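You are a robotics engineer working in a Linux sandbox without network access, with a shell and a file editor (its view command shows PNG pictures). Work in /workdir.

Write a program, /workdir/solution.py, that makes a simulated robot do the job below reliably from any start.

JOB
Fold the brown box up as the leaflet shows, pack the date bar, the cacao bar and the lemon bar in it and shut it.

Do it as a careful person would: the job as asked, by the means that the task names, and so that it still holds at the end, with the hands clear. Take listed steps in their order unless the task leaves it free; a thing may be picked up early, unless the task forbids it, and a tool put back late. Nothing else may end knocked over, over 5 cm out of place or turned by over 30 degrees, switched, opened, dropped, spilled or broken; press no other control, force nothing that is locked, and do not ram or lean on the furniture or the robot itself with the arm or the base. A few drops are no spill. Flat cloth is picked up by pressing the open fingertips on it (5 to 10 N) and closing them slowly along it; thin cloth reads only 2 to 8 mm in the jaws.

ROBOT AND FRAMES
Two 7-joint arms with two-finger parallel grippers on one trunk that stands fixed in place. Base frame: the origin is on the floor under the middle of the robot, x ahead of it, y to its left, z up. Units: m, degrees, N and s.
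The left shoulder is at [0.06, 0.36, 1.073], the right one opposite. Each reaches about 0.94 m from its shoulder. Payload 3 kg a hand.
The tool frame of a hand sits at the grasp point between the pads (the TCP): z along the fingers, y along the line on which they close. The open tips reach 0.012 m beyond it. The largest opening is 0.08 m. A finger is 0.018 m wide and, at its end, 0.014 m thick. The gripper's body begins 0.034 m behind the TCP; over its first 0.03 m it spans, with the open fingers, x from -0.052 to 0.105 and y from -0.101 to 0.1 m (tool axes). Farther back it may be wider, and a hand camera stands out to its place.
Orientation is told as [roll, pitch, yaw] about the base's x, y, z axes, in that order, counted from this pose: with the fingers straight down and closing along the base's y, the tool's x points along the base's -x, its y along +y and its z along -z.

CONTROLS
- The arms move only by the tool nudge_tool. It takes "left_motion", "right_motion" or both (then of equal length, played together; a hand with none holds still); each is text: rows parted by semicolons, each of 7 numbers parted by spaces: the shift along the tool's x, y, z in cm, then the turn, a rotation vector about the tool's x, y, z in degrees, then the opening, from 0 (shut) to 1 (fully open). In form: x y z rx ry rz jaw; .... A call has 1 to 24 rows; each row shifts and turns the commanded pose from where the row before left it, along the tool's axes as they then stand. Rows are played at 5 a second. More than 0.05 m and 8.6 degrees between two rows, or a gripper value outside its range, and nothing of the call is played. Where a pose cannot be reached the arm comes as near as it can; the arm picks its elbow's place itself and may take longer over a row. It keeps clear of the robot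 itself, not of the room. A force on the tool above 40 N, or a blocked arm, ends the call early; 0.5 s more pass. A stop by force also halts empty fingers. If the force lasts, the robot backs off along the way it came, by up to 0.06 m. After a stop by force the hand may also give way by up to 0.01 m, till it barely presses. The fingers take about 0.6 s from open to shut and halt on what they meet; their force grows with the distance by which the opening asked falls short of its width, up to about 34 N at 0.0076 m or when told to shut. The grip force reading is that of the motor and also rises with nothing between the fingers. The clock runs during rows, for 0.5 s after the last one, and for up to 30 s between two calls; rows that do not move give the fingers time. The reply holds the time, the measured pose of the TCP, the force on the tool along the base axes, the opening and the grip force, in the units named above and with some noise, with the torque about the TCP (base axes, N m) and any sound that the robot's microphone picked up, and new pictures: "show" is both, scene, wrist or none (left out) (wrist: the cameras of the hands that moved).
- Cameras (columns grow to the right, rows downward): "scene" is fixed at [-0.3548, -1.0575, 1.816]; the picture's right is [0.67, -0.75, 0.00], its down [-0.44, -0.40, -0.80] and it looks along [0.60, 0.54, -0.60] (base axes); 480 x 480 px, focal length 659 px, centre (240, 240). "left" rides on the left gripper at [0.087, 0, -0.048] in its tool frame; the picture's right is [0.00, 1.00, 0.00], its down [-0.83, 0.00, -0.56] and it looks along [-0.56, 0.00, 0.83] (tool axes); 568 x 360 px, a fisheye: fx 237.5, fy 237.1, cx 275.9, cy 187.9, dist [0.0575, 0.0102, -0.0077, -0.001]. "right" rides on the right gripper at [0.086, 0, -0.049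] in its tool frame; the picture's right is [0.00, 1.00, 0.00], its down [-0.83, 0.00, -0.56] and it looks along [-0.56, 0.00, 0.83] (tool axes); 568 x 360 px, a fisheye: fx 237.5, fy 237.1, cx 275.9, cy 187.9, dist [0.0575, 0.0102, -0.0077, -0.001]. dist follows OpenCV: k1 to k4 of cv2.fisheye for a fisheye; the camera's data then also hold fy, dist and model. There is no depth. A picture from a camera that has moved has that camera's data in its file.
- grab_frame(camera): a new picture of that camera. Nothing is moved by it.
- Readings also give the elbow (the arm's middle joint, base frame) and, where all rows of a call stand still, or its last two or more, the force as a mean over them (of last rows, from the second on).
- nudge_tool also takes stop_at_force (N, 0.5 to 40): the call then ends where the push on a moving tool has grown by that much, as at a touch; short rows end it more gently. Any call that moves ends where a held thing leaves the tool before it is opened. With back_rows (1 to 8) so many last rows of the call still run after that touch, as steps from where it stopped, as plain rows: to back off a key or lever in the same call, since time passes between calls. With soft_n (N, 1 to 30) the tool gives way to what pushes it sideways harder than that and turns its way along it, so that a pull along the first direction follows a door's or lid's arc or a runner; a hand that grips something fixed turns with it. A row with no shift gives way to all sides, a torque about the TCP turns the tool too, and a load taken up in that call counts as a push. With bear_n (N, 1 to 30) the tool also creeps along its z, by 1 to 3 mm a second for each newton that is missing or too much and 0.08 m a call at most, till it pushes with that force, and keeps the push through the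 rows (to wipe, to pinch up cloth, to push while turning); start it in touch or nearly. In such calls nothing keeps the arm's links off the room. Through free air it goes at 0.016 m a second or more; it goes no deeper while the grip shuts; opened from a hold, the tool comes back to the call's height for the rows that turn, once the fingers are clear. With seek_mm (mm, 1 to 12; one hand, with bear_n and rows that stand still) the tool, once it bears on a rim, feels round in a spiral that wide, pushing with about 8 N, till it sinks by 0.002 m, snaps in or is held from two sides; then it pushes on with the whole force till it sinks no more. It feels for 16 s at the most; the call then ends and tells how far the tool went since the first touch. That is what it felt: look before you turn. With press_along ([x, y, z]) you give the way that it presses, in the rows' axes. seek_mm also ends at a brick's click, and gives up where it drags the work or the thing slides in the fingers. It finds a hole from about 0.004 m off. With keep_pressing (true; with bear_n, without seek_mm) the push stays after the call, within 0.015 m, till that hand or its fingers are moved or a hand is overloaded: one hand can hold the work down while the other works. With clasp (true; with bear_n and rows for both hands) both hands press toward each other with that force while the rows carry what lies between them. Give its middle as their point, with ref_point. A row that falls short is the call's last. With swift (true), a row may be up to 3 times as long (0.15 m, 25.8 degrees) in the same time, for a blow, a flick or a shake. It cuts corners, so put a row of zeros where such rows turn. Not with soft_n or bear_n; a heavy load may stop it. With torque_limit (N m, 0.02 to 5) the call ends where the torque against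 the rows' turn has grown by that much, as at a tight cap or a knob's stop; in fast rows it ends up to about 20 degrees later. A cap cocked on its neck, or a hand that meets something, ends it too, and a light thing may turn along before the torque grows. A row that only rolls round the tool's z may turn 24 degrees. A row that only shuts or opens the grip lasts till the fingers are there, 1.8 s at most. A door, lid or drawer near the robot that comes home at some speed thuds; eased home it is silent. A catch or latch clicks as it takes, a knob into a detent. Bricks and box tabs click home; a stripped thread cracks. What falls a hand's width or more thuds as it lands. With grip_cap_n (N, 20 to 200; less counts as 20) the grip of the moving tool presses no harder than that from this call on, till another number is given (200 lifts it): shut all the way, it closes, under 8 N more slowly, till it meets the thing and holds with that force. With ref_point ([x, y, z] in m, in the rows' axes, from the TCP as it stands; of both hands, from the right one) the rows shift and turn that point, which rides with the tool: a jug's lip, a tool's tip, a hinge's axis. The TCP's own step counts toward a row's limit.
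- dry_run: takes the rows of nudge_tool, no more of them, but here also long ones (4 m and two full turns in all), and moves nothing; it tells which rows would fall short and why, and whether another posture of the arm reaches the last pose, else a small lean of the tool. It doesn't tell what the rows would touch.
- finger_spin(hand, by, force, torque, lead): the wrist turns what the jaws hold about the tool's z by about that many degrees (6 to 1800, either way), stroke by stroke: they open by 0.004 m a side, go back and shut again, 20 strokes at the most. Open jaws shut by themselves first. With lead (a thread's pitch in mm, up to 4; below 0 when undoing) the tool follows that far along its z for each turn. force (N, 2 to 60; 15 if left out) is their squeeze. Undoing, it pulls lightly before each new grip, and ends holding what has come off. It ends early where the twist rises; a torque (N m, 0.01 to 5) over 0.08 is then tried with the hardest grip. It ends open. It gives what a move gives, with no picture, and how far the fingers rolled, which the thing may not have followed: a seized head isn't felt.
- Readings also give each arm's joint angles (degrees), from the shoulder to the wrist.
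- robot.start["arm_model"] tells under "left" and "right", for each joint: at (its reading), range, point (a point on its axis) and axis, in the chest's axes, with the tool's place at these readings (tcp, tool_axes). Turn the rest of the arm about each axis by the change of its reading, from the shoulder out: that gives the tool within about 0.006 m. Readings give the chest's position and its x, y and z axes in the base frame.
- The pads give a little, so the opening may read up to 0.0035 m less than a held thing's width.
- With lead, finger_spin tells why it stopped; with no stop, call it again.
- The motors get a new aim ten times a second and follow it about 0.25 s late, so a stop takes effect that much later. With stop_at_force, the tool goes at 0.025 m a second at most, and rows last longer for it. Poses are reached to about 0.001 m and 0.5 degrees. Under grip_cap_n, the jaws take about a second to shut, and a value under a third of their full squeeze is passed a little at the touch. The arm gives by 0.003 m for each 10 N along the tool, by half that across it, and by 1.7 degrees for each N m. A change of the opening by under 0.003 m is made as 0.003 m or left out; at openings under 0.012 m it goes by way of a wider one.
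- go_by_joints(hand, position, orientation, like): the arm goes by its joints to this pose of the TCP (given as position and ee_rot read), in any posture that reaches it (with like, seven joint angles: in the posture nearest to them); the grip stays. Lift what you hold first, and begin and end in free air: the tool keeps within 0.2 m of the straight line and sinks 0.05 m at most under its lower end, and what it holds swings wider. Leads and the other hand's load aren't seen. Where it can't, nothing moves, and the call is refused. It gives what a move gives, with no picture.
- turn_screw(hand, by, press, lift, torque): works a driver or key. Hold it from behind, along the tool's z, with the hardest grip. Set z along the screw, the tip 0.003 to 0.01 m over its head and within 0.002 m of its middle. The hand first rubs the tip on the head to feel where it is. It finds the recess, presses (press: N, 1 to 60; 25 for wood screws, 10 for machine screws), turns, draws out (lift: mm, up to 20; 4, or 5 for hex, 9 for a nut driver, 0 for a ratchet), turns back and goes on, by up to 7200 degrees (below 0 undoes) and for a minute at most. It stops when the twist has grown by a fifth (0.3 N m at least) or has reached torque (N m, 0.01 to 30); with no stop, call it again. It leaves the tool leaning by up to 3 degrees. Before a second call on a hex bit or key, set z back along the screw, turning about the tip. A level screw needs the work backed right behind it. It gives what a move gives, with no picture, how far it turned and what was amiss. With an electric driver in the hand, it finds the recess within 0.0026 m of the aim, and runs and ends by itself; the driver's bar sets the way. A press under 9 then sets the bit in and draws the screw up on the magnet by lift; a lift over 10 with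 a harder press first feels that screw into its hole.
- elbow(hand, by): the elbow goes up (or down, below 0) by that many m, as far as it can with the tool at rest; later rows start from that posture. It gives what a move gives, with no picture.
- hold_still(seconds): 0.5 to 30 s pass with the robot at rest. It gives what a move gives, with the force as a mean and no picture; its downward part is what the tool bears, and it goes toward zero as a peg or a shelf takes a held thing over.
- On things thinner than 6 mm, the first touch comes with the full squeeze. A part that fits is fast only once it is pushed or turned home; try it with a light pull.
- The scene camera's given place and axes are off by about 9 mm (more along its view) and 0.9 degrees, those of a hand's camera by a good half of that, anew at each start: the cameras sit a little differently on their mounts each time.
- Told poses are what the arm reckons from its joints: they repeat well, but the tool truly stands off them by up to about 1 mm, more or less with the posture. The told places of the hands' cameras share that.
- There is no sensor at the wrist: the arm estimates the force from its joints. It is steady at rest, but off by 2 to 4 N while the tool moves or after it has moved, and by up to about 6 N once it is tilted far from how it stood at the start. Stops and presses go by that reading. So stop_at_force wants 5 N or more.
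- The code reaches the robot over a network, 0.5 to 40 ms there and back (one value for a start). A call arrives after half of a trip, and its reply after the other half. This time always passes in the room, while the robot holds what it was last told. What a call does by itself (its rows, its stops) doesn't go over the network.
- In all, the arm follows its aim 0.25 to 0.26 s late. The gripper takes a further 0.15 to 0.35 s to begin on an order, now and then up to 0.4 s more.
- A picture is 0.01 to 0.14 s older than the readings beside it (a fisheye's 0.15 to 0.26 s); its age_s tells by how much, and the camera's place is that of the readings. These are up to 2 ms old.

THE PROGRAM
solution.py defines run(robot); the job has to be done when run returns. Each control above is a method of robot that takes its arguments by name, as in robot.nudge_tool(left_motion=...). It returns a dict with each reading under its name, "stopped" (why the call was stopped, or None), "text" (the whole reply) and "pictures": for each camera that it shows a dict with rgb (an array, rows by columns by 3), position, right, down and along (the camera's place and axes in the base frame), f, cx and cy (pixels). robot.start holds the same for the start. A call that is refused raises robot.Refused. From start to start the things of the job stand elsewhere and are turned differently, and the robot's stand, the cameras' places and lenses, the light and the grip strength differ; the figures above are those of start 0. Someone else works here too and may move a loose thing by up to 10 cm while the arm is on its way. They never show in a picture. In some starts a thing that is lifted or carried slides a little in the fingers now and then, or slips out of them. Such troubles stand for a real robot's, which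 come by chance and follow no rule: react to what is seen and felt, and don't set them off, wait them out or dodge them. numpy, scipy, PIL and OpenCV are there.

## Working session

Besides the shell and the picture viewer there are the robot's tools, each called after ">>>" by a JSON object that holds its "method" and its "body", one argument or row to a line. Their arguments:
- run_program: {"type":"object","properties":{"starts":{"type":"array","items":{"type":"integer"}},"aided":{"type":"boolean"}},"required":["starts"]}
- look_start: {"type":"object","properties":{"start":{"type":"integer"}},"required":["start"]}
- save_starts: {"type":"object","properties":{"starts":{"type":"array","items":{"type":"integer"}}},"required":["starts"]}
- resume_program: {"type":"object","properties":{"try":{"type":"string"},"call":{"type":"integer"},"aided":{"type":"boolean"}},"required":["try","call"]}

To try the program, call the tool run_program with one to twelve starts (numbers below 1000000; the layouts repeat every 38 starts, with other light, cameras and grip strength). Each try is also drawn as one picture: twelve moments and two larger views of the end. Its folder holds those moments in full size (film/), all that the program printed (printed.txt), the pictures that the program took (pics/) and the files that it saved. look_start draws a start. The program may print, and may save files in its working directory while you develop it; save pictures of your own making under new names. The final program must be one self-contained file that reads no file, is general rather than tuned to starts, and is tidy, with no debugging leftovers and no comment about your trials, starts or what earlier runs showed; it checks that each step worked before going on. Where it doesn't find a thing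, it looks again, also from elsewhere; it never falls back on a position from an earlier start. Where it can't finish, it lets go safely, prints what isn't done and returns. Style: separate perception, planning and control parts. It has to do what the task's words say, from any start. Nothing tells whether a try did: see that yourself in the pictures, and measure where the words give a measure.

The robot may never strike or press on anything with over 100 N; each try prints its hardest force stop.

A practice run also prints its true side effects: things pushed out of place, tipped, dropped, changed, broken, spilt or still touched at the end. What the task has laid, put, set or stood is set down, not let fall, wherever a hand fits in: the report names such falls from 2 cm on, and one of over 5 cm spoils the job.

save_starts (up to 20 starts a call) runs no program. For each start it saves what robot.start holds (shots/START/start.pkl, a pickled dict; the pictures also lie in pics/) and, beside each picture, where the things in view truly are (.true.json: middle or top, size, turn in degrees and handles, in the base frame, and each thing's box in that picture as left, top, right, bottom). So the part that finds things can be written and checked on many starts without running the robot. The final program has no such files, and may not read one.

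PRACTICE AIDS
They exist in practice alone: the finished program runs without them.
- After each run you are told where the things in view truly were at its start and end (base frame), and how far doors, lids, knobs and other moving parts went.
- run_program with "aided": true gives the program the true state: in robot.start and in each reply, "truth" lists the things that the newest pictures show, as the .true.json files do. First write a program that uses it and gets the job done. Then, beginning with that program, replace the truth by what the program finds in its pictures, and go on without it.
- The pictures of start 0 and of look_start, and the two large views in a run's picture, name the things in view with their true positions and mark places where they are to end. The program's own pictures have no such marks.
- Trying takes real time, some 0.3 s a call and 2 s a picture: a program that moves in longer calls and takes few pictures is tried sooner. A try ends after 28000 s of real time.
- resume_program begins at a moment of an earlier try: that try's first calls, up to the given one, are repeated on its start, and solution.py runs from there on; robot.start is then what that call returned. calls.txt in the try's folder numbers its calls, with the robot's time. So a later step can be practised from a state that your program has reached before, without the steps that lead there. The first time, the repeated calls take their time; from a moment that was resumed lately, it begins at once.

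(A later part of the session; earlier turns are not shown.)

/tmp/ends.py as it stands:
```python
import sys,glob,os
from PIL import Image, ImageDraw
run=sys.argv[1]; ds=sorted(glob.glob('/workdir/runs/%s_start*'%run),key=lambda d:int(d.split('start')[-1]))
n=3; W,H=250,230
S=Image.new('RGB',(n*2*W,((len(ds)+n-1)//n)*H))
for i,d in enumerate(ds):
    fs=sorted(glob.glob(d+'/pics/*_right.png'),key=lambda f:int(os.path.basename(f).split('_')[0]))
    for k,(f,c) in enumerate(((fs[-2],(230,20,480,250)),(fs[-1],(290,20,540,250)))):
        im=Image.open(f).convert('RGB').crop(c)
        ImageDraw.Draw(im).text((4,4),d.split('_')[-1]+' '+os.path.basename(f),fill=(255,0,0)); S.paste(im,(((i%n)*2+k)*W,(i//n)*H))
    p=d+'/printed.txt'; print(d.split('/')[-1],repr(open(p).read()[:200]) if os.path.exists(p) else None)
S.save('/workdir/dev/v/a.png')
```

>>> {"method": "run_program", "body": {
  "starts": [188,189,190,191,192,193,194,195,196,197,198,199]
}}

```text
start 188: the program ran to its end; ended at 726 s after 378 calls; force stops 0; side effects: none; picture: runs/094_start188/film.png
truly, at the start (base frame, m): brown box middle [0.668, -0.15, 0.741], turned -169.0 degrees; date bar middle [0.756, 0.111, 0.749], turned 89.0 degrees; brown box inside top [0.668, -0.152, 0.743], turned -169.0 degrees; cacao bar middle [0.605, 0.166, 0.749], turned 158.0 degrees; lemon bar middle [0.713, 0.239, 0.749], turned 98.0 degrees; pothos cutting middle [0.669, 0.335, 0.824], turned -20.0 degrees; pothos cutting middle [0.723, 0.335, 0.824], turned 20.0 degrees; glass tube middle [0.669, 0.425, 0.813], turned -90.0 degrees; pothos cutting middle [0.777, 0.335, 0.824], turned -5.0 degrees; glass tube middle [0.723, 0.425, 0.813], turned -90.0 degrees; brown box right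 back ear middle [0.585, -0.261, 0.741], turned to 0.0 degrees (shut 90.0, open 0.0); brown box back wall middle [0.686, -0.241, 0.741], turned to -0.0 degrees (shut 90.0, open 0.0); brown box right lid wing middle [0.612, -0.349, 0.741], turned to 0.0 degrees (shut 90.0, open 0.0); brown box lid middle [0.703, -0.328, 0.741], turned to 0.0 degrees (shut 90.0, open 0.0); cutting holder middle [0.75, 0.335, 0.777], turned -90.0 degrees; glass tube middle [0.777, 0.425, 0.813], turned -90.0 degrees
truly, at the end (base frame, m): brown box middle [0.605, -0.144, 0.741], turned 163.0 degrees; brown box inside top [0.605, -0.146, 0.743], turned 163.0 degrees; lemon bar middle [0.605, -0.147, 0.752], turned -17.0 degrees; pothos cutting middle [0.669, 0.335, 0.824], turned -20.0 degrees; pothos cutting middle [0.723, 0.335, 0.824], turned 20.0 degrees; glass tube middle [0.669, 0.425, 0.813], turned -90.0 degrees; brown box wall top middle [0.625, -0.078, 0.785], turned to 88.1 degrees (shut 90.0, open 0.0); brown box front wall middle [0.626, -0.075, 0.763], turned to 89.3 degrees (shut 90.0, open 0.0); cutting holder middle [0.75, 0.335, 0.777], turned -90.0 degrees; pothos cutting middle [0.777, 0.335, 0.824], turned -5.0 degrees; brown box inner wall middle [0.624, -0.082, 0.764], turned to 90.9 degrees (shut 90.0, open 0.0); brown box lid flap middle [0.622, -0.086, 0.761], turned to 84.5 degrees (shut 90.0, open 0.0); brown box right side middle [0.527, -0.121, 0.763], turned to 89.7 degrees (shut 90.0, open 0.0); brown box right lid wing middle [0.529, -0.126, 0.765], turned to 88.1 degrees (shut 90.0, open 0.0); glass tube middle [0.723, 0.425, 0.813], turned -90.0 degrees; brown box back wall middle [0.584, -0.213, 0.763], turned to 87.5 degrees (shut 90.0, open 0.0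)
truly, parts that move: brown box right back ear turns from 90 (shut) to 0 (open) degrees: 0 at the start, -0.6 to 172.1 on the way, 89.4 at the end; brown box back wall turns from 90 (shut) to 0 (open) degrees: -0 at the start, -1.5 to 90.6 on the way, 87.5 at the end; brown box right lid wing turns from 90 (shut) to 0 (open) degrees: 0 at the start, 0 to 172 on the way, 88.1 at the end; brown box lid turns from 90 (shut) to 0 (open) degrees: 0 at the start, -2 to 95.1 on the way, 95.1 at the end; brown box inner wall turns from 90 (shut) to 0 (open) degrees: 0 at the start, 0 to 108.4 on the way, 90.9 at the end; brown box wall top turns from 90 (shut) to 0 (open) degrees: -0 at the start, -0 to 98.2 on the way, 88.1 at the end; brown box right front ear turns from 90 (shut) to 0 (open) degrees: -0 at the start, -0.6 to 172 on the way, 89.5 at the end; brown box right side turns from 90 (shut) to 0 (open) degrees: 0 at the start, 0 to 134.5 on the way, 89.7 at the end

start 189: the program ran to its end; ended at 495 s after 259 calls; force stops 0; side effects: none; picture: runs/094_start189/film.png
truly, at the start (base frame, m): brown box middle [0.693, -0.139, 0.741], turned -147.0 degrees; date bar middle [0.611, 0.066, 0.749], turned -129.0 degrees; brown box inside top [0.694, -0.14, 0.743], turned -147.0 degrees; cacao bar middle [0.712, 0.155, 0.749], turned -22.0 degrees; lemon bar middle [0.867, 0.188, 0.749], turned -70.0 degrees; pothos cutting middle [0.669, 0.285, 0.824], turned -20.0 degrees; pothos cutting middle [0.723, 0.285, 0.824], turned 20.0 degrees; glass tube middle [0.669, 0.375, 0.813], turned -90.0 degrees; glass tube middle [0.723, 0.375, 0.813], turned -90.0 degrees; pothos cutting middle [0.777, 0.285, 0.824], turned -5.0 degrees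; cutting holder middle [0.75, 0.285, 0.777], turned -90.0 degrees; glass tube middle [0.777, 0.375, 0.813], turned -90.0 degrees; brown box right back ear middle [0.657, -0.272, 0.741], turned to 0.0 degrees (shut 90.0, open 0.0); pothos cutting middle [0.831, 0.285, 0.824], turned 10.0 degrees; brown box right side middle [0.606, -0.195, 0.741], turned to 0.0 degrees (shut 90.0, open 0.0); brown box right lid wing middle [0.715, -0.344, 0.741], turned to 0.0 degrees (shut 90.0, open 0.0)
truly, at the end (base frame, m): brown box middle [0.376, 0.436, 0.057], turned 4.0 degrees; date bar middle [0.611, 0.066, 0.749], turned -129.0 degrees; brown box inside top [0.376, 0.435, 0.055], turned 4.0 degrees; cacao bar middle [0.712, 0.155, 0.749], turned -22.0 degrees; lemon bar middle [0.867, 0.188, 0.749], turned -70.0 degrees; pothos cutting middle [0.669, 0.285, 0.824], turned -20.0 degrees; pothos cutting middle [0.723, 0.285, 0.824], turned 20.0 degrees; glass tube middle [0.669, 0.375, 0.813], turned -90.0 degrees; pothos cutting middle [0.777, 0.285, 0.824], turned -5.0 degrees; cutting holder middle [0.75, 0.285, 0.777], turned -90.0 degrees; glass tube middle [0.723, 0.375, 0.813], turned -90.0 degrees; pothos cutting middle [0.831, 0.285, 0.824], turned 10.0 degrees; glass tube middle [0.777, 0.375, 0.813], turned -90.0 degrees; tube holder middle [0.75, 0.375, 0.755], turned -90.0 degrees; glass tube middle [0.831, 0.375, 0.813], turned -90.0 degrees
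truly, parts that move: brown box right back ear turns from 90 (shut) to 0 (open) degrees: 0 at the start, -0.1 to 172 on the way, 91.6 at the end; brown box right side turns from 90 (shut) to 0 (open) degrees: 0 at the start, 0 to 133.4 on the way, 66.3 at the end; brown box right lid wing turns from 90 (shut) to 0 (open) degrees: 0 at the start, 0 to 0.1 on the way, 0.1 at the end; brown box inner wall turns from 90 (shut) to 0 (open) degrees: 0 at the start, 0 to 124.8 on the way, 124.8 at the end; brown box wall top turns from 90 (shut) to 0 (open) degrees: -0 at the start, -30.1 to 88.7 on the way, -30.1 at the end; brown box front wall turns from 90 (shut) to 0 (open) degrees: -0 at the start, -0.1 to 93.3 on the way, 12 at the end; brown box back wall turns from 90 (shut) to 0 (open) degrees: -0 at the start, -1.4 to 2.8 on the way, -0.4 at the end; brown box right front ear turns from 90 (shut) to 0 (open) degrees: -0 at the start, -0.1 to 172 on the way, 74.3 at the end
Stopped: the box cannot be found. Not done: rolling the front wall over the ears; folding the lid's flap and wings; raising the back wall; packing the bars; shutting the lid.

start 190: the program ran to its end; ended at 768 s after 413 calls; force stops 0; side effects: bar date broken; picture: runs/094_start190/film.png
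truly, at the start (base frame, m): brown box middle [0.694, -0.196, 0.741], turned 168.0 degrees; date bar middle [0.584, 0.208, 0.749], turned -11.0 degrees; brown box inside top [0.694, -0.198, 0.743], turned 168.0 degrees; cacao bar middle [0.698, 0.083, 0.749], turned 39.0 degrees; lemon bar middle [0.734, 0.194, 0.749], turned 77.0 degrees; pothos cutting middle [0.669, 0.285, 0.824], turned -20.0 degrees; pothos cutting middle [0.723, 0.285, 0.824], turned 20.0 degrees; pothos cutting middle [0.777, 0.285, 0.824], turned -5.0 degrees; glass tube middle [0.669, 0.375, 0.813], turned -90.0 degrees; cutting holder middle [0.75, 0.285, 0.777], turned -90.0 degrees; glass tube middle [0.723, 0.375, 0.813], turned -90.0 degrees; pothos cutting middle [0.831, 0.285, 0.824], turned 10.0 degrees; brown box right back ear middle [0.575, -0.266, 0.741], turned to 0.0 degrees (shut 90.0, open 0.0); glass tube middle [0.777, 0.375, 0.813], turned -90.0 degrees; brown box right side middle [0.593, -0.176, 0.741], turned to 0.0 degrees (shut 90.0, open 0.0); brown box right lid wing middle [0.566, -0.358, 0.741], turned to 0.0 degrees (shut 90.0, open 0.0)
truly, at the end (base frame, m): brown box middle [0.606, -0.144, 0.741], turned 164.0 degrees; brown box inside top [0.606, -0.146, 0.743], turned 164.0 degrees; cacao bar middle [0.656, -0.164, 0.752], turned -18.0 degrees; lemon bar middle [0.608, -0.144, 0.752], turned -17.0 degrees; pothos cutting middle [0.669, 0.285, 0.824], turned -20.0 degrees; pothos cutting middle [0.723, 0.285, 0.824], turned 20.0 degrees; cutting holder middle [0.75, 0.285, 0.777], turned -90.0 degrees; pothos cutting middle [0.777, 0.285, 0.824], turned -5.0 degrees; glass tube middle [0.723, 0.375, 0.813], turned -90.0 degrees; brown box wall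 top middle [0.626, -0.078, 0.785], turned to 86.2 degrees (shut 90.0, open 0.0); brown box front wall middle [0.627, -0.075, 0.763], turned to 89.3 degrees (shut 90.0, open 0.0); brown box inner wall middle [0.625, -0.082, 0.764], turned to 92.9 degrees (shut 90.0, open 0.0); brown box right side middle [0.528, -0.121, 0.763], turned to 89.6 degrees (shut 90.0, open 0.0); glass tube middle [0.777, 0.375, 0.813], turned -90.0 degrees; pothos cutting middle [0.831, 0.285, 0.824], turned 10.0 degrees; tube holder middle [0.75, 0.375, 0.755], turned -90.0 degrees
truly, parts that move: brown box right back ear turns from 90 (shut) to 0 (open) degrees: 0 at the start, -1.3 to 172.1 on the way, 89.7 at the end; brown box right side turns from 90 (shut) to 0 (open) degrees: 0 at the start, 0 to 135 on the way, 89.6 at the end; brown box right lid wing turns from 90 (shut) to 0 (open) degrees: 0 at the start, 0 to 172 on the way, 88.1 at the end; brown box right front ear turns from 90 (shut) to 0 (open) degrees: -0 at the start, -1.3 to 172 on the way, 89.5 at the end; brown box back wall turns from 90 (shut) to 0 (open) degrees: -0 at the start, -1.2 to 90.7 on the way, 89.2 at the end; brown box front wall turns from 90 (shut) to 0 (open) degrees: -0 at the start, -0.1 to 92.6 on the way, 89.3 at the end; brown box left side turns from 90 (shut) to 0 (open) degrees: 0 at the start, 0 to 136.3 on the way, 89.4 at the end; brown box left back ear turns from 90 (shut) to 0 (open) degrees: 0 at the start, -3.2 to 172.1 on the way, 89.5 at the end

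start 191: the program ran to its end; ended at 737 s after 389 calls; force stops 0; side effects: none; picture: runs/094_start191/film.png
truly, at the start (base frame, m): brown box middle [0.642, -0.163, 0.741], turned 176.0 degrees; date bar middle [0.613, 0.154, 0.749], turned 143.0 degrees; brown box inside top [0.642, -0.164, 0.743], turned 176.0 degrees; cacao bar middle [0.695, 0.129, 0.749], turned 174.0 degrees; lemon bar middle [0.808, 0.141, 0.749], turned -93.0 degrees; pothos cutting middle [0.669, 0.285, 0.824], turned -20.0 degrees; pothos cutting middle [0.723, 0.285, 0.824], turned 20.0 degrees; glass tube middle [0.669, 0.375, 0.813], turned -90.0 degrees; brown box right side middle [0.539, -0.156, 0.741], turned to 0.0 degrees (shut 90.0, open 0.0); brown box right back ear middle [0.533, -0.248, 0.741], turned to 0.0 degrees (shut 90.0, open 0.0); brown box back wall middle [0.636, -0.256, 0.741], turned to -0.0 degrees (shut 90.0, open 0.0); pothos cutting middle [0.777, 0.285, 0.824], turned -5.0 degrees; brown box front wall middle [0.648, -0.07, 0.741], turned to -0.0 degrees (shut 90.0, open 0.0); brown box right front ear middle [0.546, -0.061, 0.741], turned to -0.0 degrees (shut 90.0, open 0.0); glass tube middle [0.723, 0.375, 0.813], turned -90.0 degrees; cutting holder middle [0.75, 0.285, 0.777], turned -90.0 degrees
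truly, at the end (base frame, m): brown box middle [0.605, -0.145, 0.741], turned 163.0 degrees; brown box inside top [0.605, -0.146, 0.743], turned 163.0 degrees; lemon bar middle [0.605, -0.144, 0.752], turned 164.0 degrees; pothos cutting middle [0.669, 0.285, 0.824], turned -20.0 degrees; pothos cutting middle [0.723, 0.285, 0.824], turned 20.0 degrees; glass tube middle [0.669, 0.375, 0.813], turned -90.0 degrees; cutting holder middle [0.75, 0.285, 0.777], turned -90.0 degrees; pothos cutting middle [0.777, 0.285, 0.824], turned -5.0 degrees; glass tube middle [0.723, 0.375, 0.813], turned -90.0 degrees; brown box wall top middle [0.625, -0.079, 0.785], turned to 86.7 degrees (shut 90.0, open 0.0); brown box front wall middle [0.626, -0.076, 0.763], turned to 89.3 degrees (shut 90.0, open 0.0); brown box inner wall middle [0.624, -0.083, 0.764], turned to 92.3 degrees (shut 90.0, open 0.0); brown box right side middle [0.527, -0.121, 0.763], turned to 89.5 degrees (shut 90.0, open 0.0); glass tube middle [0.777, 0.375, 0.813], turned -90.0 degrees; pothos cutting middle [0.831, 0.285, 0.824], turned 10.0 degrees; tube holder middle [0.75, 0.375, 0.755], turned -90.0 degrees
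truly, parts that move: brown box right side turns from 90 (shut) to 0 (open) degrees: 0 at the start, 0 to 135.1 on the way, 89.5 at the end; brown box right back ear turns from 90 (shut) to 0 (open) degrees: 0 at the start, -1.4 to 172 on the way, 89.3 at the end; brown box back wall turns from 90 (shut) to 0 (open) degrees: -0 at the start, -1 to 90.7 on the way, 87 at the end; brown box front wall turns from 90 (shut) to 0 (open) degrees: -0 at the start, -0 to 92.8 on the way, 89.3 at the end; brown box right front ear turns from 90 (shut) to 0 (open) degrees: -0 at the start, -1.4 to 172 on the way, 89.5 at the end; brown box wall top turns from 90 (shut) to 0 (open) degrees: -0 at the start, -0 to 97.7 on the way, 86.7 at the end; brown box left side turns from 90 (shut) to 0 (open) degrees: 0 at the start, 0 to 137 on the way, 89.4 at the end; brown box left back ear turns from 90 (shut) to 0 (open) degrees: 0 at the start, -4.4 to 172 on the way, 89.3 at the end

start 192: the program ran to its end; ended at 708 s after 383 calls; force stops 0; side effects: none; picture: runs/094_start192/film.png
truly, at the start (base frame, m): brown box middle [0.679, -0.195, 0.741], turned -170.0 degrees; date bar middle [0.604, 0.109, 0.749], turned 53.0 degrees; brown box inside top [0.679, -0.196, 0.743], turned -170.0 degrees; cacao bar middle [0.699, 0.087, 0.749], turned 9.0 degrees; lemon bar middle [0.816, 0.107, 0.749], turned 55.0 degrees; pothos cutting middle [0.669, 0.285, 0.824], turned -20.0 degrees; pothos cutting middle [0.723, 0.285, 0.824], turned 20.0 degrees; brown box right side middle [0.577, -0.212, 0.741], turned to 0.0 degrees (shut 90.0, open 0.0); glass tube middle [0.669, 0.375, 0.813], turned -90.0 degrees; brown box right front ear middle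 [0.561, -0.119, 0.741], turned to -0.0 degrees (shut 90.0, open 0.0); brown box right back ear middle [0.594, -0.304, 0.741], turned to 0.0 degrees (shut 90.0, open 0.0); pothos cutting middle [0.777, 0.285, 0.824], turned -5.0 degrees; cutting holder middle [0.75, 0.285, 0.777], turned -90.0 degrees; glass tube middle [0.723, 0.375, 0.813], turned -90.0 degrees; brown box front wall middle [0.663, -0.103, 0.741], turned to -0.0 degrees (shut 90.0, open 0.0); brown box back wall middle [0.695, -0.287, 0.741], turned to -0.0 degrees (shut 90.0, open 0.0)
truly, at the end (base frame, m): brown box middle [0.605, -0.144, 0.741], turned 163.0 degrees; brown box inside top [0.605, -0.146, 0.743], turned 163.0 degrees; cacao bar middle [0.656, -0.162, 0.752], turned -18.0 degrees; lemon bar middle [0.606, -0.146, 0.752], turned -17.0 degrees; pothos cutting middle [0.669, 0.285, 0.824], turned -20.0 degrees; pothos cutting middle [0.723, 0.285, 0.824], turned 20.0 degrees; glass tube middle [0.669, 0.375, 0.813], turned -90.0 degrees; cutting holder middle [0.75, 0.285, 0.777], turned -90.0 degrees; pothos cutting middle [0.777, 0.285, 0.824], turned -5.0 degrees; glass tube middle [0.723, 0.375, 0.813], turned -90.0 degrees; brown box wall top middle [0.625, -0.079, 0.785], turned to 86.5 degrees (shut 90.0, open 0.0); brown box front wall middle [0.626, -0.075, 0.763], turned to 89.3 degrees (shut 90.0, open 0.0); brown box inner wall middle [0.624, -0.082, 0.764], turned to 92.6 degrees (shut 90.0, open 0.0); brown box right side middle [0.527, -0.121, 0.763], turned to 89.7 degrees (shut 90.0, open 0.0); brown box right lid wing middle [0.53, -0.127, 0.766], turned to 88.1 degrees (shut 90.0, open 0.0); glass tube middle [0.777, 0.375, 0.813], turned -90.0 degrees
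truly, parts that move: brown box right side turns from 90 (shut) to 0 (open) degrees: 0 at the start, 0 to 135.8 on the way, 89.7 at the end; brown box right front ear turns from 90 (shut) to 0 (open) degrees: -0 at the start, -2.3 to 172 on the way, 89.5 at the end; brown box right back ear turns from 90 (shut) to 0 (open) degrees: 0 at the start, -2.3 to 172 on the way, 89.3 at the end; brown box front wall turns from 90 (shut) to 0 (open) degrees: -0 at the start, -0.1 to 92 on the way, 89.3 at the end; brown box back wall turns from 90 (shut) to 0 (open) degrees: -0 at the start, -1 to 90.7 on the way, 87.1 at the end; brown box inner wall turns from 90 (shut) to 0 (open) degrees: 0 at the start, 0 to 109.4 on the way, 92.6 at the end; brown box wall top turns from 90 (shut) to 0 (open) degrees: -0 at the start, -0 to 98.1 on the way, 86.5 at the end; brown box left side turns from 90 (shut) to 0 (open) degrees: 0 at the start, 0 to 136.5 on the way, 89.5 at the end

start 193: the program ran to its end; ended at 723 s after 388 calls; force stops 0; side effects: none; picture: runs/094_start193/film.png
truly, at the start (base frame, m): brown box middle [0.736, -0.271, 0.741], turned 151.0 degrees; date bar middle [0.596, 0.132, 0.749], turned 150.0 degrees; brown box inside top [0.736, -0.273, 0.743], turned 151.0 degrees; cacao bar middle [0.81, 0.029, 0.749], turned 3.0 degrees; lemon bar middle [0.609, 0.006, 0.749], turned 179.0 degrees; pothos cutting middle [0.669, 0.235, 0.824], turned -20.0 degrees; brown box right back ear middle [0.601, -0.302, 0.741], turned to 0.0 degrees (shut 90.0, open 0.0); brown box right lid wing middle [0.565, -0.386, 0.741], turned to 0.0 degrees (shut 90.0, open 0.0); pothos cutting middle [0.723, 0.235, 0.824], turned 20.0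 degrees; brown box back wall middle [0.691, -0.353, 0.741], turned to -0.0 degrees (shut 90.0, open 0.0); brown box right side middle [0.646, -0.221, 0.741], turned to 0.0 degrees (shut 90.0, open 0.0); brown box lid middle [0.648, -0.429, 0.741], turned to 0.0 degrees (shut 90.0, open 0.0); glass tube middle [0.669, 0.325, 0.813], turned -90.0 degrees; brown box lid flap middle [0.607, -0.502, 0.741], turned to 0.0 degrees (shut 90.0, open 0.0); pothos cutting middle [0.777, 0.235, 0.824], turned -5.0 degrees; brown box left back ear middle [0.781, -0.402, 0.741], turned to 0.0 degrees (shut 90.0, open 0.0)
truly, at the end (base frame, m): brown box middle [0.606, -0.158, 0.741], turned 163.0 degrees; date bar middle [0.557, -0.142, 0.752], turned -18.0 degrees; brown box inside top [0.606, -0.16, 0.743], turned 163.0 degrees; cacao bar middle [0.656, -0.176, 0.752], turned -17.0 degrees; lemon bar middle [0.606, -0.16, 0.752], turned 163.0 degrees; pothos cutting middle [0.669, 0.235, 0.824], turned -20.0 degrees; pothos cutting middle [0.723, 0.235, 0.824], turned 20.0 degrees; glass tube middle [0.669, 0.325, 0.813], turned -90.0 degrees; glass tube middle [0.723, 0.325, 0.813], turned -90.0 degrees; cutting holder middle [0.75, 0.235, 0.777], turned -90.0 degrees; pothos cutting middle [0.777, 0.235, 0.824], turned -5.0 degrees; brown box wall top middle [0.627, -0.093, 0.785], turned to 87.8 degrees (shut 90.0, open 0.0); glass tube middle [0.777, 0.325, 0.813], turned -90.0 degrees; tube holder middle [0.75, 0.325, 0.755], turned -90.0 degrees; brown box front wall middle [0.628, -0.089, 0.763], turned to 89.3 degrees (shut 90.0, open 0.0); brown box inner wall middle [0.626, -0.096, 0.764], turned to 91.2 degrees (shut 90.0, open 0.0)
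truly, parts that move: brown box right back ear turns from 90 (shut) to 0 (open) degrees: 0 at the start, -2.7 to 172 on the way, 89.4 at the end; brown box right lid wing turns from 90 (shut) to 0 (open) degrees: 0 at the start, 0 to 172 on the way, 87.5 at the end; brown box back wall turns from 90 (shut) to 0 (open) degrees: -0 at the start, -1.1 to 90.6 on the way, 87.2 at the end; brown box right side turns from 90 (shut) to 0 (open) degrees: 0 at the start, 0 to 136 on the way, 89.8 at the end; brown box lid turns from 90 (shut) to 0 (open) degrees: 0 at the start, -2.3 to 95.1 on the way, 95.1 at the end; brown box lid flap turns from 90 (shut) to 0 (open) degrees: 0 at the start, 0 to 125.5 on the way, 84.5 at the end; brown box left back ear turns from 90 (shut) to 0 (open) degrees: 0 at the start, -3.9 to 172 on the way, 89.6 at the end; brown box right front ear turns from 90 (shut) to 0 (open) degrees: -0 at the start, -2.7 to 172 on the way, 89.5 at the end

start 194: the program ran to its end; ended at 736 s after 381 calls; force stops 0; side effects: none; picture: runs/094_start194/film.png
truly, at the start (base frame, m): brown box middle [0.693, -0.174, 0.741], turned 157.0 degrees; date bar middle [0.615, 0.105, 0.749], turned 111.0 degrees; brown box inside top [0.692, -0.176, 0.743], turned 157.0 degrees; cacao bar middle [0.739, 0.027, 0.749], turned -111.0 degrees; lemon bar middle [0.846, 0.04, 0.749], turned -31.0 degrees; pothos cutting middle [0.669, 0.185, 0.824], turned -20.0 degrees; glass tube middle [0.669, 0.275, 0.813], turned -90.0 degrees; pothos cutting middle [0.723, 0.185, 0.824], turned 20.0 degrees; glass tube middle [0.723, 0.275, 0.813], turned -90.0 degrees; brown box right lid wing middle [0.536, -0.308, 0.741], turned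 to 0.0 degrees (shut 90.0, open 0.0); brown box lid flap middle [0.59, -0.418, 0.741], turned to 0.0 degrees (shut 90.0, open 0.0); brown box lid middle [0.623, -0.341, 0.741], turned to 0.0 degrees (shut 90.0, open 0.0); pothos cutting middle [0.777, 0.185, 0.824], turned -5.0 degrees; brown box right back ear middle [0.562, -0.22, 0.741], turned to 0.0 degrees (shut 90.0, open 0.0); glass tube middle [0.777, 0.275, 0.813], turned -90.0 degrees; cutting holder middle [0.75, 0.185, 0.777], turned -90.0 degrees
truly, at the end (base frame, m): brown box middle [0.605, -0.143, 0.741], turned 163.0 degrees; date bar middle [0.554, -0.128, 0.752], turned 162.0 degrees; brown box inside top [0.604, -0.144, 0.743], turned 163.0 degrees; cacao bar middle [0.654, -0.162, 0.752], turned 163.0 degrees; lemon bar middle [0.605, -0.146, 0.752], turned -17.0 degrees; pothos cutting middle [0.669, 0.185, 0.824], turned -20.0 degrees; glass tube middle [0.669, 0.275, 0.813], turned -90.0 degrees; pothos cutting middle [0.723, 0.185, 0.824], turned 20.0 degrees; glass tube middle [0.723, 0.275, 0.813], turned -90.0 degrees; cutting holder middle [0.75, 0.185, 0.777], turned -90.0 degrees; pothos cutting middle [0.777, 0.185, 0.824], turned -5.0 degrees; glass tube middle [0.777, 0.275, 0.813], turned -90.0 degrees; tube holder middle [0.75, 0.275, 0.755], turned -90.0 degrees; brown box wall top middle [0.625, -0.077, 0.785], turned to 88.8 degrees (shut 90.0, open 0.0); brown box front wall middle [0.626, -0.074, 0.763], turned to 89.3 degrees (shut 90.0, open 0.0); brown box inner wall middle [0.624, -0.081, 0.763], turned to 90.2 degrees (shut 90.0, open 0.0)
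truly, parts that move: brown box right lid wing turns from 90 (shut) to 0 (open) degrees: 0 at the start, 0 to 172 on the way, 88.2 at the end; brown box lid flap turns from 90 (shut) to 0 (open) degrees: 0 at the start, 0 to 123.5 on the way, 85.1 at the end; brown box lid turns from 90 (shut) to 0 (open) degrees: 0 at the start, -1.6 to 94.6 on the way, 94.6 at the end; brown box right back ear turns from 90 (shut) to 0 (open) degrees: 0 at the start, -2.6 to 172 on the way, 89.4 at the end; brown box back wall turns from 90 (shut) to 0 (open) degrees: -0 at the start, -1.1 to 90.6 on the way, 87.9 at the end; brown box right side turns from 90 (shut) to 0 (open) degrees: 0 at the start, 0 to 135.9 on the way, 89.6 at the end; brown box front wall turns from 90 (shut) to 0 (open) degrees: -0 at the start, -0 to 92.7 on the way, 89.3 at the end; brown box left side turns from 90 (shut) to 0 (open) degrees: 0 at the start, 0 to 136.4 on the way, 89.5 at the end

start 195: the program ran to its end; ended at 736 s after 378 calls; force stops 0; side effects: none; picture: runs/094_start195/film.png
truly, at the start (base frame, m): brown box middle [0.661, -0.07, 0.741], turned -159.0 degrees; date bar middle [0.581, 0.14, 0.749], turned 176.0 degrees; brown box inside top [0.662, -0.071, 0.743], turned -159.0 degrees; cacao bar middle [0.737, 0.201, 0.749], turned -140.0 degrees; lemon bar middle [0.613, 0.265, 0.749], turned -60.0 degrees; pothos cutting middle [0.669, 0.385, 0.824], turned -20.0 degrees; brown box right side middle [0.565, -0.107, 0.741], turned to 0.0 degrees (shut 90.0, open 0.0); brown box right back ear middle [0.599, -0.194, 0.741], turned to 0.0 degrees (shut 90.0, open 0.0); pothos cutting middle [0.723, 0.385, 0.824], turned 20.0 degrees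; brown box right front ear middle [0.531, -0.018, 0.741], turned to -0.0 degrees (shut 90.0, open 0.0); brown box back wall middle [0.695, -0.157, 0.741], turned to -0.0 degrees (shut 90.0, open 0.0); brown box front wall middle [0.628, 0.017, 0.741], turned to -0.0 degrees (shut 90.0, open 0.0); brown box right lid wing middle [0.641, -0.275, 0.741], turned to 0.0 degrees (shut 90.0, open 0.0); glass tube middle [0.669, 0.475, 0.813], turned -90.0 degrees; brown box wall top middle [0.619, 0.04, 0.741], turned to -0.0 degrees (shut 90.0, open 0.0); pothos cutting middle [0.777, 0.385, 0.824], turned -5.0 degrees
truly, at the end (base frame, m): brown box middle [0.605, -0.146, 0.741], turned 163.0 degrees; date bar middle [0.554, -0.134, 0.752], turned 163.0 degrees; brown box inside top [0.605, -0.147, 0.743], turned 163.0 degrees; cacao bar middle [0.658, -0.164, 0.752], turned 163.0 degrees; lemon bar middle [0.608, -0.148, 0.752], turned -17.0 degrees; pothos cutting middle [0.669, 0.385, 0.824], turned -20.0 degrees; pothos cutting middle [0.723, 0.385, 0.824], turned 20.0 degrees; brown box wall top middle [0.625, -0.08, 0.785], turned to 85.9 degrees (shut 90.0, open 0.0); brown box front wall middle [0.626, -0.077, 0.763], turned to 89.3 degrees (shut 90.0, open 0.0); brown box inner wall middle [0.624, -0.084, 0.764], turned to 93.1 degrees (shut 90.0, open 0.0); brown box lid flap middle [0.623, -0.088, 0.764], turned to 85.3 degrees (shut 90.0, open 0.0); brown box right side middle [0.527, -0.122, 0.763], turned to 89.6 degrees (shut 90.0, open 0.0); brown box right lid wing middle [0.53, -0.128, 0.766], turned to 88.4 degrees (shut 90.0, open 0.0); cutting holder middle [0.75, 0.385, 0.777], turned -90.0 degrees; pothos cutting middle [0.777, 0.385, 0.824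], turned -5.0 degrees; glass tube middle [0.669, 0.475, 0.813], turned -90.0 degrees
truly, parts that move: brown box right side turns from 90 (shut) to 0 (open) degrees: 0 at the start, 0 to 132.4 on the way, 89.6 at the end; brown box right back ear turns from 90 (shut) to 0 (open) degrees: 0 at the start, 0 to 172 on the way, 90.4 at the end; brown box right front ear turns from 90 (shut) to 0 (open) degrees: -0 at the start, -0 to 172 on the way, 89.5 at the end; brown box back wall turns from 90 (shut) to 0 (open) degrees: -0 at the start, -1.3 to 90.6 on the way, 87.3 at the end; brown box front wall turns from 90 (shut) to 0 (open) degrees: -0 at the start, -0.1 to 92.7 on the way, 89.3 at the end; brown box right lid wing turns from 90 (shut) to 0 (open) degrees: 0 at the start, 0 to 172 on the way, 88.4 at the end; brown box wall top turns from 90 (shut) to 0 (open) degrees: -0 at the start, -0 to 97.5 on the way, 85.9 at the end; brown box inner wall turns from 90 (shut) to 0 (open) degrees: 0 at the start, 0 to 108.1 on the way, 93.1 at the end

start 196: the program ran to its end; ended at 776 s after 416 calls; force stops 0; side effects: none; picture: runs/094_start196/film.png
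truly, at the start (base frame, m): brown box middle [0.687, -0.125, 0.741], turned -172.0 degrees; date bar middle [0.588, 0.235, 0.749], turned 34.0 degrees; brown box inside top [0.687, -0.127, 0.743], turned -172.0 degrees; cacao bar middle [0.818, 0.144, 0.749], turned 149.0 degrees; lemon bar middle [0.701, 0.098, 0.749], turned 104.0 degrees; pothos cutting middle [0.669, 0.335, 0.824], turned -20.0 degrees; pothos cutting middle [0.723, 0.335, 0.824], turned 20.0 degrees; brown box right side middle [0.585, -0.139, 0.741], turned to 0.0 degrees (shut 90.0, open 0.0); brown box right back ear middle [0.598, -0.231, 0.741], turned to 0.0 degrees (shut 90.0, open 0.0); glass tube middle [0.669, 0.425, 0.813], turned -90.0 degrees; brown box right front ear middle [0.572, -0.045, 0.741], turned to -0.0 degrees (shut 90.0, open 0.0); brown box back wall middle [0.7, -0.217, 0.741], turned to -0.0 degrees (shut 90.0, open 0.0); brown box right lid wing middle [0.621, -0.32, 0.741], turned to 0.0 degrees (shut 90.0, open 0.0); pothos cutting middle [0.777, 0.335, 0.824], turned -5.0 degrees; glass tube middle [0.723, 0.425, 0.813], turned -90.0 degrees; brown box front wall middle [0.674, -0.033, 0.741], turned to -0.0 degrees (shut 90.0, open 0.0)
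truly, at the end (base frame, m): brown box middle [0.606, -0.144, 0.741], turned 163.0 degrees; brown box inside top [0.605, -0.146, 0.743], turned 163.0 degrees; cacao bar middle [0.655, -0.165, 0.752], turned 163.0 degrees; lemon bar middle [0.605, -0.148, 0.752], turned -17.0 degrees; pothos cutting middle [0.669, 0.335, 0.824], turned -20.0 degrees; pothos cutting middle [0.723, 0.335, 0.824], turned 20.0 degrees; brown box wall top middle [0.626, -0.079, 0.785], turned to 88.0 degrees (shut 90.0, open 0.0); glass tube middle [0.669, 0.425, 0.813], turned -90.0 degrees; brown box front wall middle [0.626, -0.076, 0.763], turned to 89.3 degrees (shut 90.0, open 0.0); cutting holder middle [0.75, 0.335, 0.777], turned -90.0 degrees; pothos cutting middle [0.777, 0.335, 0.824], turned -5.0 degrees; brown box inner wall middle [0.624, -0.082, 0.764], turned to 91.0 degrees (shut 90.0, open 0.0); brown box right side middle [0.527, -0.121, 0.763], turned to 89.5 degrees (shut 90.0, open 0.0); brown box right lid wing middle [0.53, -0.126, 0.765], turned to 88.6 degrees (shut 90.0, open 0.0); glass tube middle [0.723, 0.425, 0.813], turned -90.0 degrees; brown box lid middle [0.604, -0.15, 0.781], turned to 93.8 degrees (shut 90.0, open 0.0)
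truly, parts that move: brown box right side turns from 90 (shut) to 0 (open) degrees: 0 at the start, 0 to 133.7 on the way, 89.5 at the end; brown box right back ear turns from 90 (shut) to 0 (open) degrees: 0 at the start, -0.3 to 172 on the way, 89.5 at the end; brown box right front ear turns from 90 (shut) to 0 (open) degrees: -0 at the start, -0.1 to 172 on the way, 89.5 at the end; brown box back wall turns from 90 (shut) to 0 (open) degrees: -0 at the start, -1.3 to 90.7 on the way, 89 at the end; brown box right lid wing turns from 90 (shut) to 0 (open) degrees: 0 at the start, 0 to 172 on the way, 88.6 at the end; brown box front wall turns from 90 (shut) to 0 (open) degrees: -0 at the start, -0 to 92.6 on the way, 89.3 at the end; brown box inner wall turns from 90 (shut) to 0 (open) degrees: 0 at the start, 0 to 104.6 on the way, 91 at the end; brown box wall top turns from 90 (shut) to 0 (open) degrees: -0 at the start, -0 to 97.9 on the way, 88 at the end

start 197: the program ran to its end; ended at 698 s after 376 calls; force stops 0; side effects: none; picture: runs/094_start197/film.png
truly, at the start (base frame, m): brown box middle [0.678, -0.197, 0.741], turned -163.0 degrees; date bar middle [0.577, 0.057, 0.749], turned 29.0 degrees; brown box inside top [0.679, -0.198, 0.743], turned -163.0 degrees; cacao bar middle [0.733, 0.074, 0.749], turned -79.0 degrees; lemon bar middle [0.852, 0.159, 0.749], turned 53.0 degrees; pothos cutting middle [0.669, 0.285, 0.824], turned -20.0 degrees; pothos cutting middle [0.723, 0.285, 0.824], turned 20.0 degrees; glass tube middle [0.669, 0.375, 0.813], turned -90.0 degrees; pothos cutting middle [0.777, 0.285, 0.824], turned -5.0 degrees; glass tube middle [0.723, 0.375, 0.813], turned -90.0 degrees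; glass tube middle [0.777, 0.375, 0.813], turned -90.0 degrees; brown box right side middle [0.58, -0.228, 0.741], turned to 0.0 degrees (shut 90.0, open 0.0); brown box right front ear middle [0.551, -0.137, 0.741], turned to -0.0 degrees (shut 90.0, open 0.0); pothos cutting middle [0.831, 0.285, 0.824], turned 10.0 degrees; cutting holder middle [0.75, 0.285, 0.777], turned -90.0 degrees; brown box right back ear middle [0.608, -0.316, 0.741], turned to 0.0 degrees (shut 90.0, open 0.0)
truly, at the end (base frame, m): brown box middle [0.606, -0.143, 0.741], turned 163.0 degrees; date bar middle [0.557, -0.127, 0.752], turned -18.0 degrees; brown box inside top [0.606, -0.145, 0.743], turned 163.0 degrees; cacao bar middle [0.656, -0.16, 0.752], turned 162.0 degrees; lemon bar middle [0.607, -0.141, 0.752], turned -17.0 degrees; pothos cutting middle [0.669, 0.285, 0.824], turned -20.0 degrees; pothos cutting middle [0.723, 0.285, 0.824], turned 20.0 degrees; glass tube middle [0.669, 0.375, 0.813], turned -90.0 degrees; cutting holder middle [0.75, 0.285, 0.777], turned -90.0 degrees; pothos cutting middle [0.777, 0.285, 0.824], turned -5.0 degrees; glass tube middle [0.723, 0.375, 0.813], turned -90.0 degrees; brown box wall top middle [0.626, -0.078, 0.785], turned to 86.9 degrees (shut 90.0, open 0.0); brown box front wall middle [0.627, -0.074, 0.763], turned to 89.3 degrees (shut 90.0, open 0.0); brown box inner wall middle [0.625, -0.081, 0.764], turned to 92.1 degrees (shut 90.0, open 0.0); brown box lid flap middle [0.624, -0.086, 0.763], turned to 85.0 degrees (shut 90.0, open 0.0); brown box right side middle [0.528, -0.119, 0.763], turned to 89.7 degrees (shut 90.0, open 0.0)
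truly, parts that move: brown box right side turns from 90 (shut) to 0 (open) degrees: 0 at the start, 0 to 134.4 on the way, 89.7 at the end; brown box right front ear turns from 90 (shut) to 0 (open) degrees: -0 at the start, -0.6 to 172 on the way, 89.5 at the end; brown box right back ear turns from 90 (shut) to 0 (open) degrees: 0 at the start, -0.7 to 172 on the way, 89.5 at the end; brown box inner wall turns from 90 (shut) to 0 (open) degrees: 0 at the start, 0 to 107.8 on the way, 92.1 at the end; brown box front wall turns from 90 (shut) to 0 (open) degrees: -0 at the start, -0 to 93.5 on the way, 89.3 at the end; brown box back wall turns from 90 (shut) to 0 (open) degrees: -0 at the start, -1.3 to 90.7 on the way, 87.2 at the end; brown box left side turns from 90 (shut) to 0 (open) degrees: 0 at the start, 0 to 135.8 on the way, 89.6 at the end; brown box wall top turns from 90 (shut) to 0 (open) degrees: -0 at the start, -0 to 98.2 on the way, 86.9 at the end

start 198: the program ran to its end; ended at 768 s after 407 calls; force stops 0; side effects: none; picture: runs/094_start198/film.png
truly, at the start (base frame, m): brown box middle [0.713, -0.129, 0.741], turned -162.0 degrees; date bar middle [0.659, 0.159, 0.749], turned -159.0 degrees; brown box inside top [0.714, -0.13, 0.743], turned -162.0 degrees; cacao bar middle [0.788, 0.049, 0.749], turned -103.0 degrees; lemon bar middle [0.912, 0.134, 0.749], turned 139.0 degrees; pothos cutting middle [0.669, 0.285, 0.824], turned -20.0 degrees; pothos cutting middle [0.723, 0.285, 0.824], turned 20.0 degrees; pothos cutting middle [0.777, 0.285, 0.824], turned -5.0 degrees; glass tube middle [0.669, 0.375, 0.813], turned -90.0 degrees; cutting holder middle [0.75, 0.285, 0.777], turned -90.0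 degrees; glass tube middle [0.723, 0.375, 0.813], turned -90.0 degrees; pothos cutting middle [0.831, 0.285, 0.824], turned 10.0 degrees; glass tube middle [0.777, 0.375, 0.813], turned -90.0 degrees; brown box right side middle [0.615, -0.161, 0.741], turned to 0.0 degrees (shut 90.0, open 0.0); tube holder middle [0.75, 0.375, 0.755], turned -90.0 degrees; brown box right front ear middle [0.585, -0.071, 0.741], turned to -0.0 degrees (shut 90.0, open 0.0)
truly, at the end (base frame, m): brown box middle [0.606, -0.146, 0.741], turned 163.0 degrees; date bar middle [0.555, -0.134, 0.752], turned 164.0 degrees; brown box inside top [0.605, -0.148, 0.743], turned 163.0 degrees; cacao bar middle [0.655, -0.165, 0.752], turned 164.0 degrees; lemon bar middle [0.604, -0.147, 0.752], turned 164.0 degrees; pothos cutting middle [0.669, 0.285, 0.824], turned -20.0 degrees; pothos cutting middle [0.723, 0.285, 0.824], turned 20.0 degrees; glass tube middle [0.669, 0.375, 0.813], turned -90.0 degrees; cutting holder middle [0.75, 0.285, 0.777], turned -90.0 degrees; pothos cutting middle [0.777, 0.285, 0.824], turned -5.0 degrees; glass tube middle [0.723, 0.375, 0.813], turned -90.0 degrees; brown box wall top middle [0.625, -0.08, 0.785], turned to 86.3 degrees (shut 90.0, open 0.0); brown box front wall middle [0.626, -0.077, 0.763], turned to 89.3 degrees (shut 90.0, open 0.0); brown box inner wall middle [0.624, -0.084, 0.764], turned to 92.8 degrees (shut 90.0, open 0.0); brown box right side middle [0.528, -0.123, 0.763], turned to 89.6 degrees (shut 90.0, open 0.0); brown box right lid wing middle [0.53, -0.129, 0.765], turned to 87.9 degrees (shut 90.0, open 0.0)
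truly, parts that move: brown box right side turns from 90 (shut) to 0 (open) degrees: 0 at the start, 0 to 133.5 on the way, 89.6 at the end; brown box right front ear turns from 90 (shut) to 0 (open) degrees: -0 at the start, -0.1 to 172 on the way, 89.5 at the end; brown box inner wall turns from 90 (shut) to 0 (open) degrees: 0 at the start, 0 to 108 on the way, 92.8 at the end; brown box wall top turns from 90 (shut) to 0 (open) degrees: -0 at the start, -0 to 97 on the way, 86.3 at the end; brown box right back ear turns from 90 (shut) to 0 (open) degrees: 0 at the start, -0.1 to 172 on the way, 89.4 at the end; brown box front wall turns from 90 (shut) to 0 (open) degrees: -0 at the start, -0.1 to 92.5 on the way, 89.3 at the end; brown box back wall turns from 90 (shut) to 0 (open) degrees: -0 at the start, -1.2 to 90.7 on the way, 87.7 at the end; brown box left side turns from 90 (shut) to 0 (open) degrees: 0 at the start, 0 to 137.9 on the way, 89.6 at the end

start 199: the program ran to its end; ended at 726 s after 379 calls; force stops 0; side effects: none; picture: runs/094_start199/film.png
truly, at the start (base frame, m): brown box middle [0.666, -0.173, 0.741], turned -178.0 degrees; date bar middle [0.617, 0.122, 0.749], turned 123.0 degrees; brown box inside top [0.666, -0.175, 0.743], turned -178.0 degrees; cacao bar middle [0.859, 0.13, 0.749], turned 46.0 degrees; lemon bar middle [0.734, 0.106, 0.749], turned 115.0 degrees; pothos cutting middle [0.669, 0.285, 0.824], turned -20.0 degrees; pothos cutting middle [0.723, 0.285, 0.824], turned 20.0 degrees; pothos cutting middle [0.777, 0.285, 0.824], turned -5.0 degrees; brown box right back ear middle [0.567, -0.269, 0.741], turned to 0.0 degrees (shut 90.0, open 0.0); brown box right side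 middle [0.563, -0.177, 0.741], turned to 0.0 degrees (shut 90.0, open 0.0); brown box back wall middle [0.669, -0.266, 0.741], turned to -0.0 degrees (shut 90.0, open 0.0); glass tube middle [0.669, 0.375, 0.813], turned -90.0 degrees; cutting holder middle [0.75, 0.285, 0.777], turned -90.0 degrees; pothos cutting middle [0.831, 0.285, 0.824], turned 10.0 degrees; brown box right lid wing middle [0.579, -0.36, 0.741], turned to 0.0 degrees (shut 90.0, open 0.0); glass tube middle [0.723, 0.375, 0.813], turned -90.0 degrees
truly, at the end (base frame, m): brown box middle [0.605, -0.144, 0.741], turned 163.0 degrees; date bar middle [0.554, -0.132, 0.752], turned 163.0 degrees; brown box inside top [0.604, -0.146, 0.743], turned 163.0 degrees; cacao bar middle [0.604, -0.147, 0.752], turned -17.0 degrees; lemon bar middle [0.654, -0.16, 0.752], turned 162.0 degrees; pothos cutting middle [0.669, 0.285, 0.824], turned -20.0 degrees; pothos cutting middle [0.723, 0.285, 0.824], turned 20.0 degrees; glass tube middle [0.669, 0.375, 0.813], turned -90.0 degrees; cutting holder middle [0.75, 0.285, 0.777], turned -90.0 degrees; pothos cutting middle [0.777, 0.285, 0.824], turned -5.0 degrees; glass tube middle [0.723, 0.375, 0.813], turned -90.0 degrees; brown box wall top middle [0.625, -0.079, 0.785], turned to 88.3 degrees (shut 90.0, open 0.0); brown box front wall middle [0.626, -0.076, 0.763], turned to 89.3 degrees (shut 90.0, open 0.0); brown box inner wall middle [0.624, -0.082, 0.764], turned to 90.7 degrees (shut 90.0, open 0.0); brown box lid flap middle [0.623, -0.087, 0.765], turned to 86.1 degrees (shut 90.0, open 0.0); brown box right side middle [0.527, -0.12, 0.763], turned to 90.0 degrees (shut 90.0, open 0.0)
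truly, parts that move: brown box right back ear turns from 90 (shut) to 0 (open) degrees: 0 at the start, -0.8 to 172.1 on the way, 91.5 at the end; brown box right side turns from 90 (shut) to 0 (open) degrees: 0 at the start, 0 to 134.6 on the way, 90 at the end; brown box back wall turns from 90 (shut) to 0 (open) degrees: -0 at the start, -1.3 to 90.6 on the way, 87.4 at the end; brown box right lid wing turns from 90 (shut) to 0 (open) degrees: 0 at the start, 0 to 172 on the way, 88.5 at the end; brown box right front ear turns from 90 (shut) to 0 (open) degrees: -0 at the start, -0.8 to 172 on the way, 89.5 at the end; brown box lid turns from 90 (shut) to 0 (open) degrees: 0 at the start, -2.7 to 93.5 on the way, 93.5 at the end; brown box front wall turns from 90 (shut) to 0 (open) degrees: -0 at the start, -0.1 to 92.5 on the way, 89.3 at the end; brown box left side turns from 90 (shut) to 0 (open) degrees: 0 at the start, 0 to 136.7 on the way, 89.4 at the end
```

```bash
cd /workdir; python3 /tmp/ends.py 094; ls runs/094_start189/film runs/094_start189/pics | tr '\n' ' '; echo; awk '{printf "%s:%s%s ", $1, $2, ($4=="nudge_tool"?"":"["substr($4,1,4)"]")}' runs/094_start189/calls.txt | cut -c1200-
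```

```text
094_start188 ''
094_start189 "Stopped: the box cannot be found. Not done: rolling the front wall over the ears; folding the lid's flap and wings; raising the back wall; packing the bars; shutting the lid.\n"
094_start190 ''
094_start191 ''
094_start192 ''
094_start193 ''
094_start194 ''
094_start195 ''
094_start196 ''
094_start197 ''
094_start198 ''
094_start199 ''
runs/094_start189/film: 00_0s.png 01_24s.png 02_46s.png 03_76s.png 04_99s.png 05_126s.png 06_164s.png 07_204s.png 08_254s.png 09_338s.png 10_418s.png 11_495s.png  runs/094_start189/pics: 000_left.json 000_left.png 000_right.json 000_right.png 000_scene.json 000_scene.png 006_right.json 006_right.png 009_right.json 009_right.png 013_right.json 013_right.png 019_left.json 019_left.png 022_left.json 022_left.png 026_left.json 026_left.png 029_left.json 029_left.png 033_left.json 033_left.png 046_right.json 046_right.png 065_right.json 065_right.png 076_right.json 076_right.png 094_right.json 094_right.png 112_right.json 112_right.png 130_right.json 130_right.png 148_right.json 148_right.png 166_right.json 166_right.png 183_right.json 183_right.png 192_right.json 192_right.png 279_right.json 279_right.png 282_right.json 282_right.png 286_right.json 286_right.png 289_right.json 289_right.png 292_right.json 292_right.png 295_right.json 295_right.png 
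.8 130:234.7 131:235.6 132:239.5 133:240.4 134:240.4[grab] 135:244.0 136:244.9 137:247.8 138:250.5 139:251.8 140:254.1 141:256.8 142:258.1 143:259.9 144:262.6 145:265.9 146:266.8 147:270.7 148:271.6 149:271.6[grab] 150:274.8 151:275.7 152:278.7 153:282.0 154:284.9 155:288.6 156:289.6 157:289.6[grab] 158:292.9 159:293.8 160:296.8 161:298.3 162:300.4 163:301.5 164:304.8 165:306.9 166:310.3 167:312.6 168:315.7 169:317.4 170:318.1 171:321.1 172:323.4 173:326.3 174:327.2 175:329.7 176:332.9 177:335.9 178:338.2 179:340.3 180:342.2 181:344.5 182:346.6 183:348.5 184:350.9 185:353.0 186:355.4 187:357.7 188:359.9 189:361.8 190:362.9 191:364.4 192:366.5 193:367.6 194:370.3 195:372.6 196:374.7 197:376.6 198:379.0 199:381.1 200:383.0 201:385.3 202:387.4 203:389.3 204:391.6 205:393.7 206:395.6 207:396.8 208:398.3 209:400.4 210:401.5 211:404.2 212:406.9 213:409.0 214:410.9 215:413.6 216:415.8 217:417.7 218:420.2 219:422.3 220:424.2 221:427.6 222:429.7 223:431.6 224:433.3 225:434.8 226:436.9 227:438.0 228:439.5 229:440.2 230:441.3 231:445.8[go_b] 232:449.7 233:451.3 234:454.2 235:455.9 236:455.9[grab] 237:459.6 238:460.5 239:460.5[grab] 240:464.9 241:466.6 242:466.6[grab] 243:471.1 244:472.0 245:472.0[grab] 246:474.7 247:475.6 248:475.6[grab] 249:478.3 250:479.2 251:479.2[grab] 252:483.8 253:484.5 254:485.6 255:487.1 256:487.8 257:488.9 258:491.4[go_b] 259:495.4[go_b] 
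```

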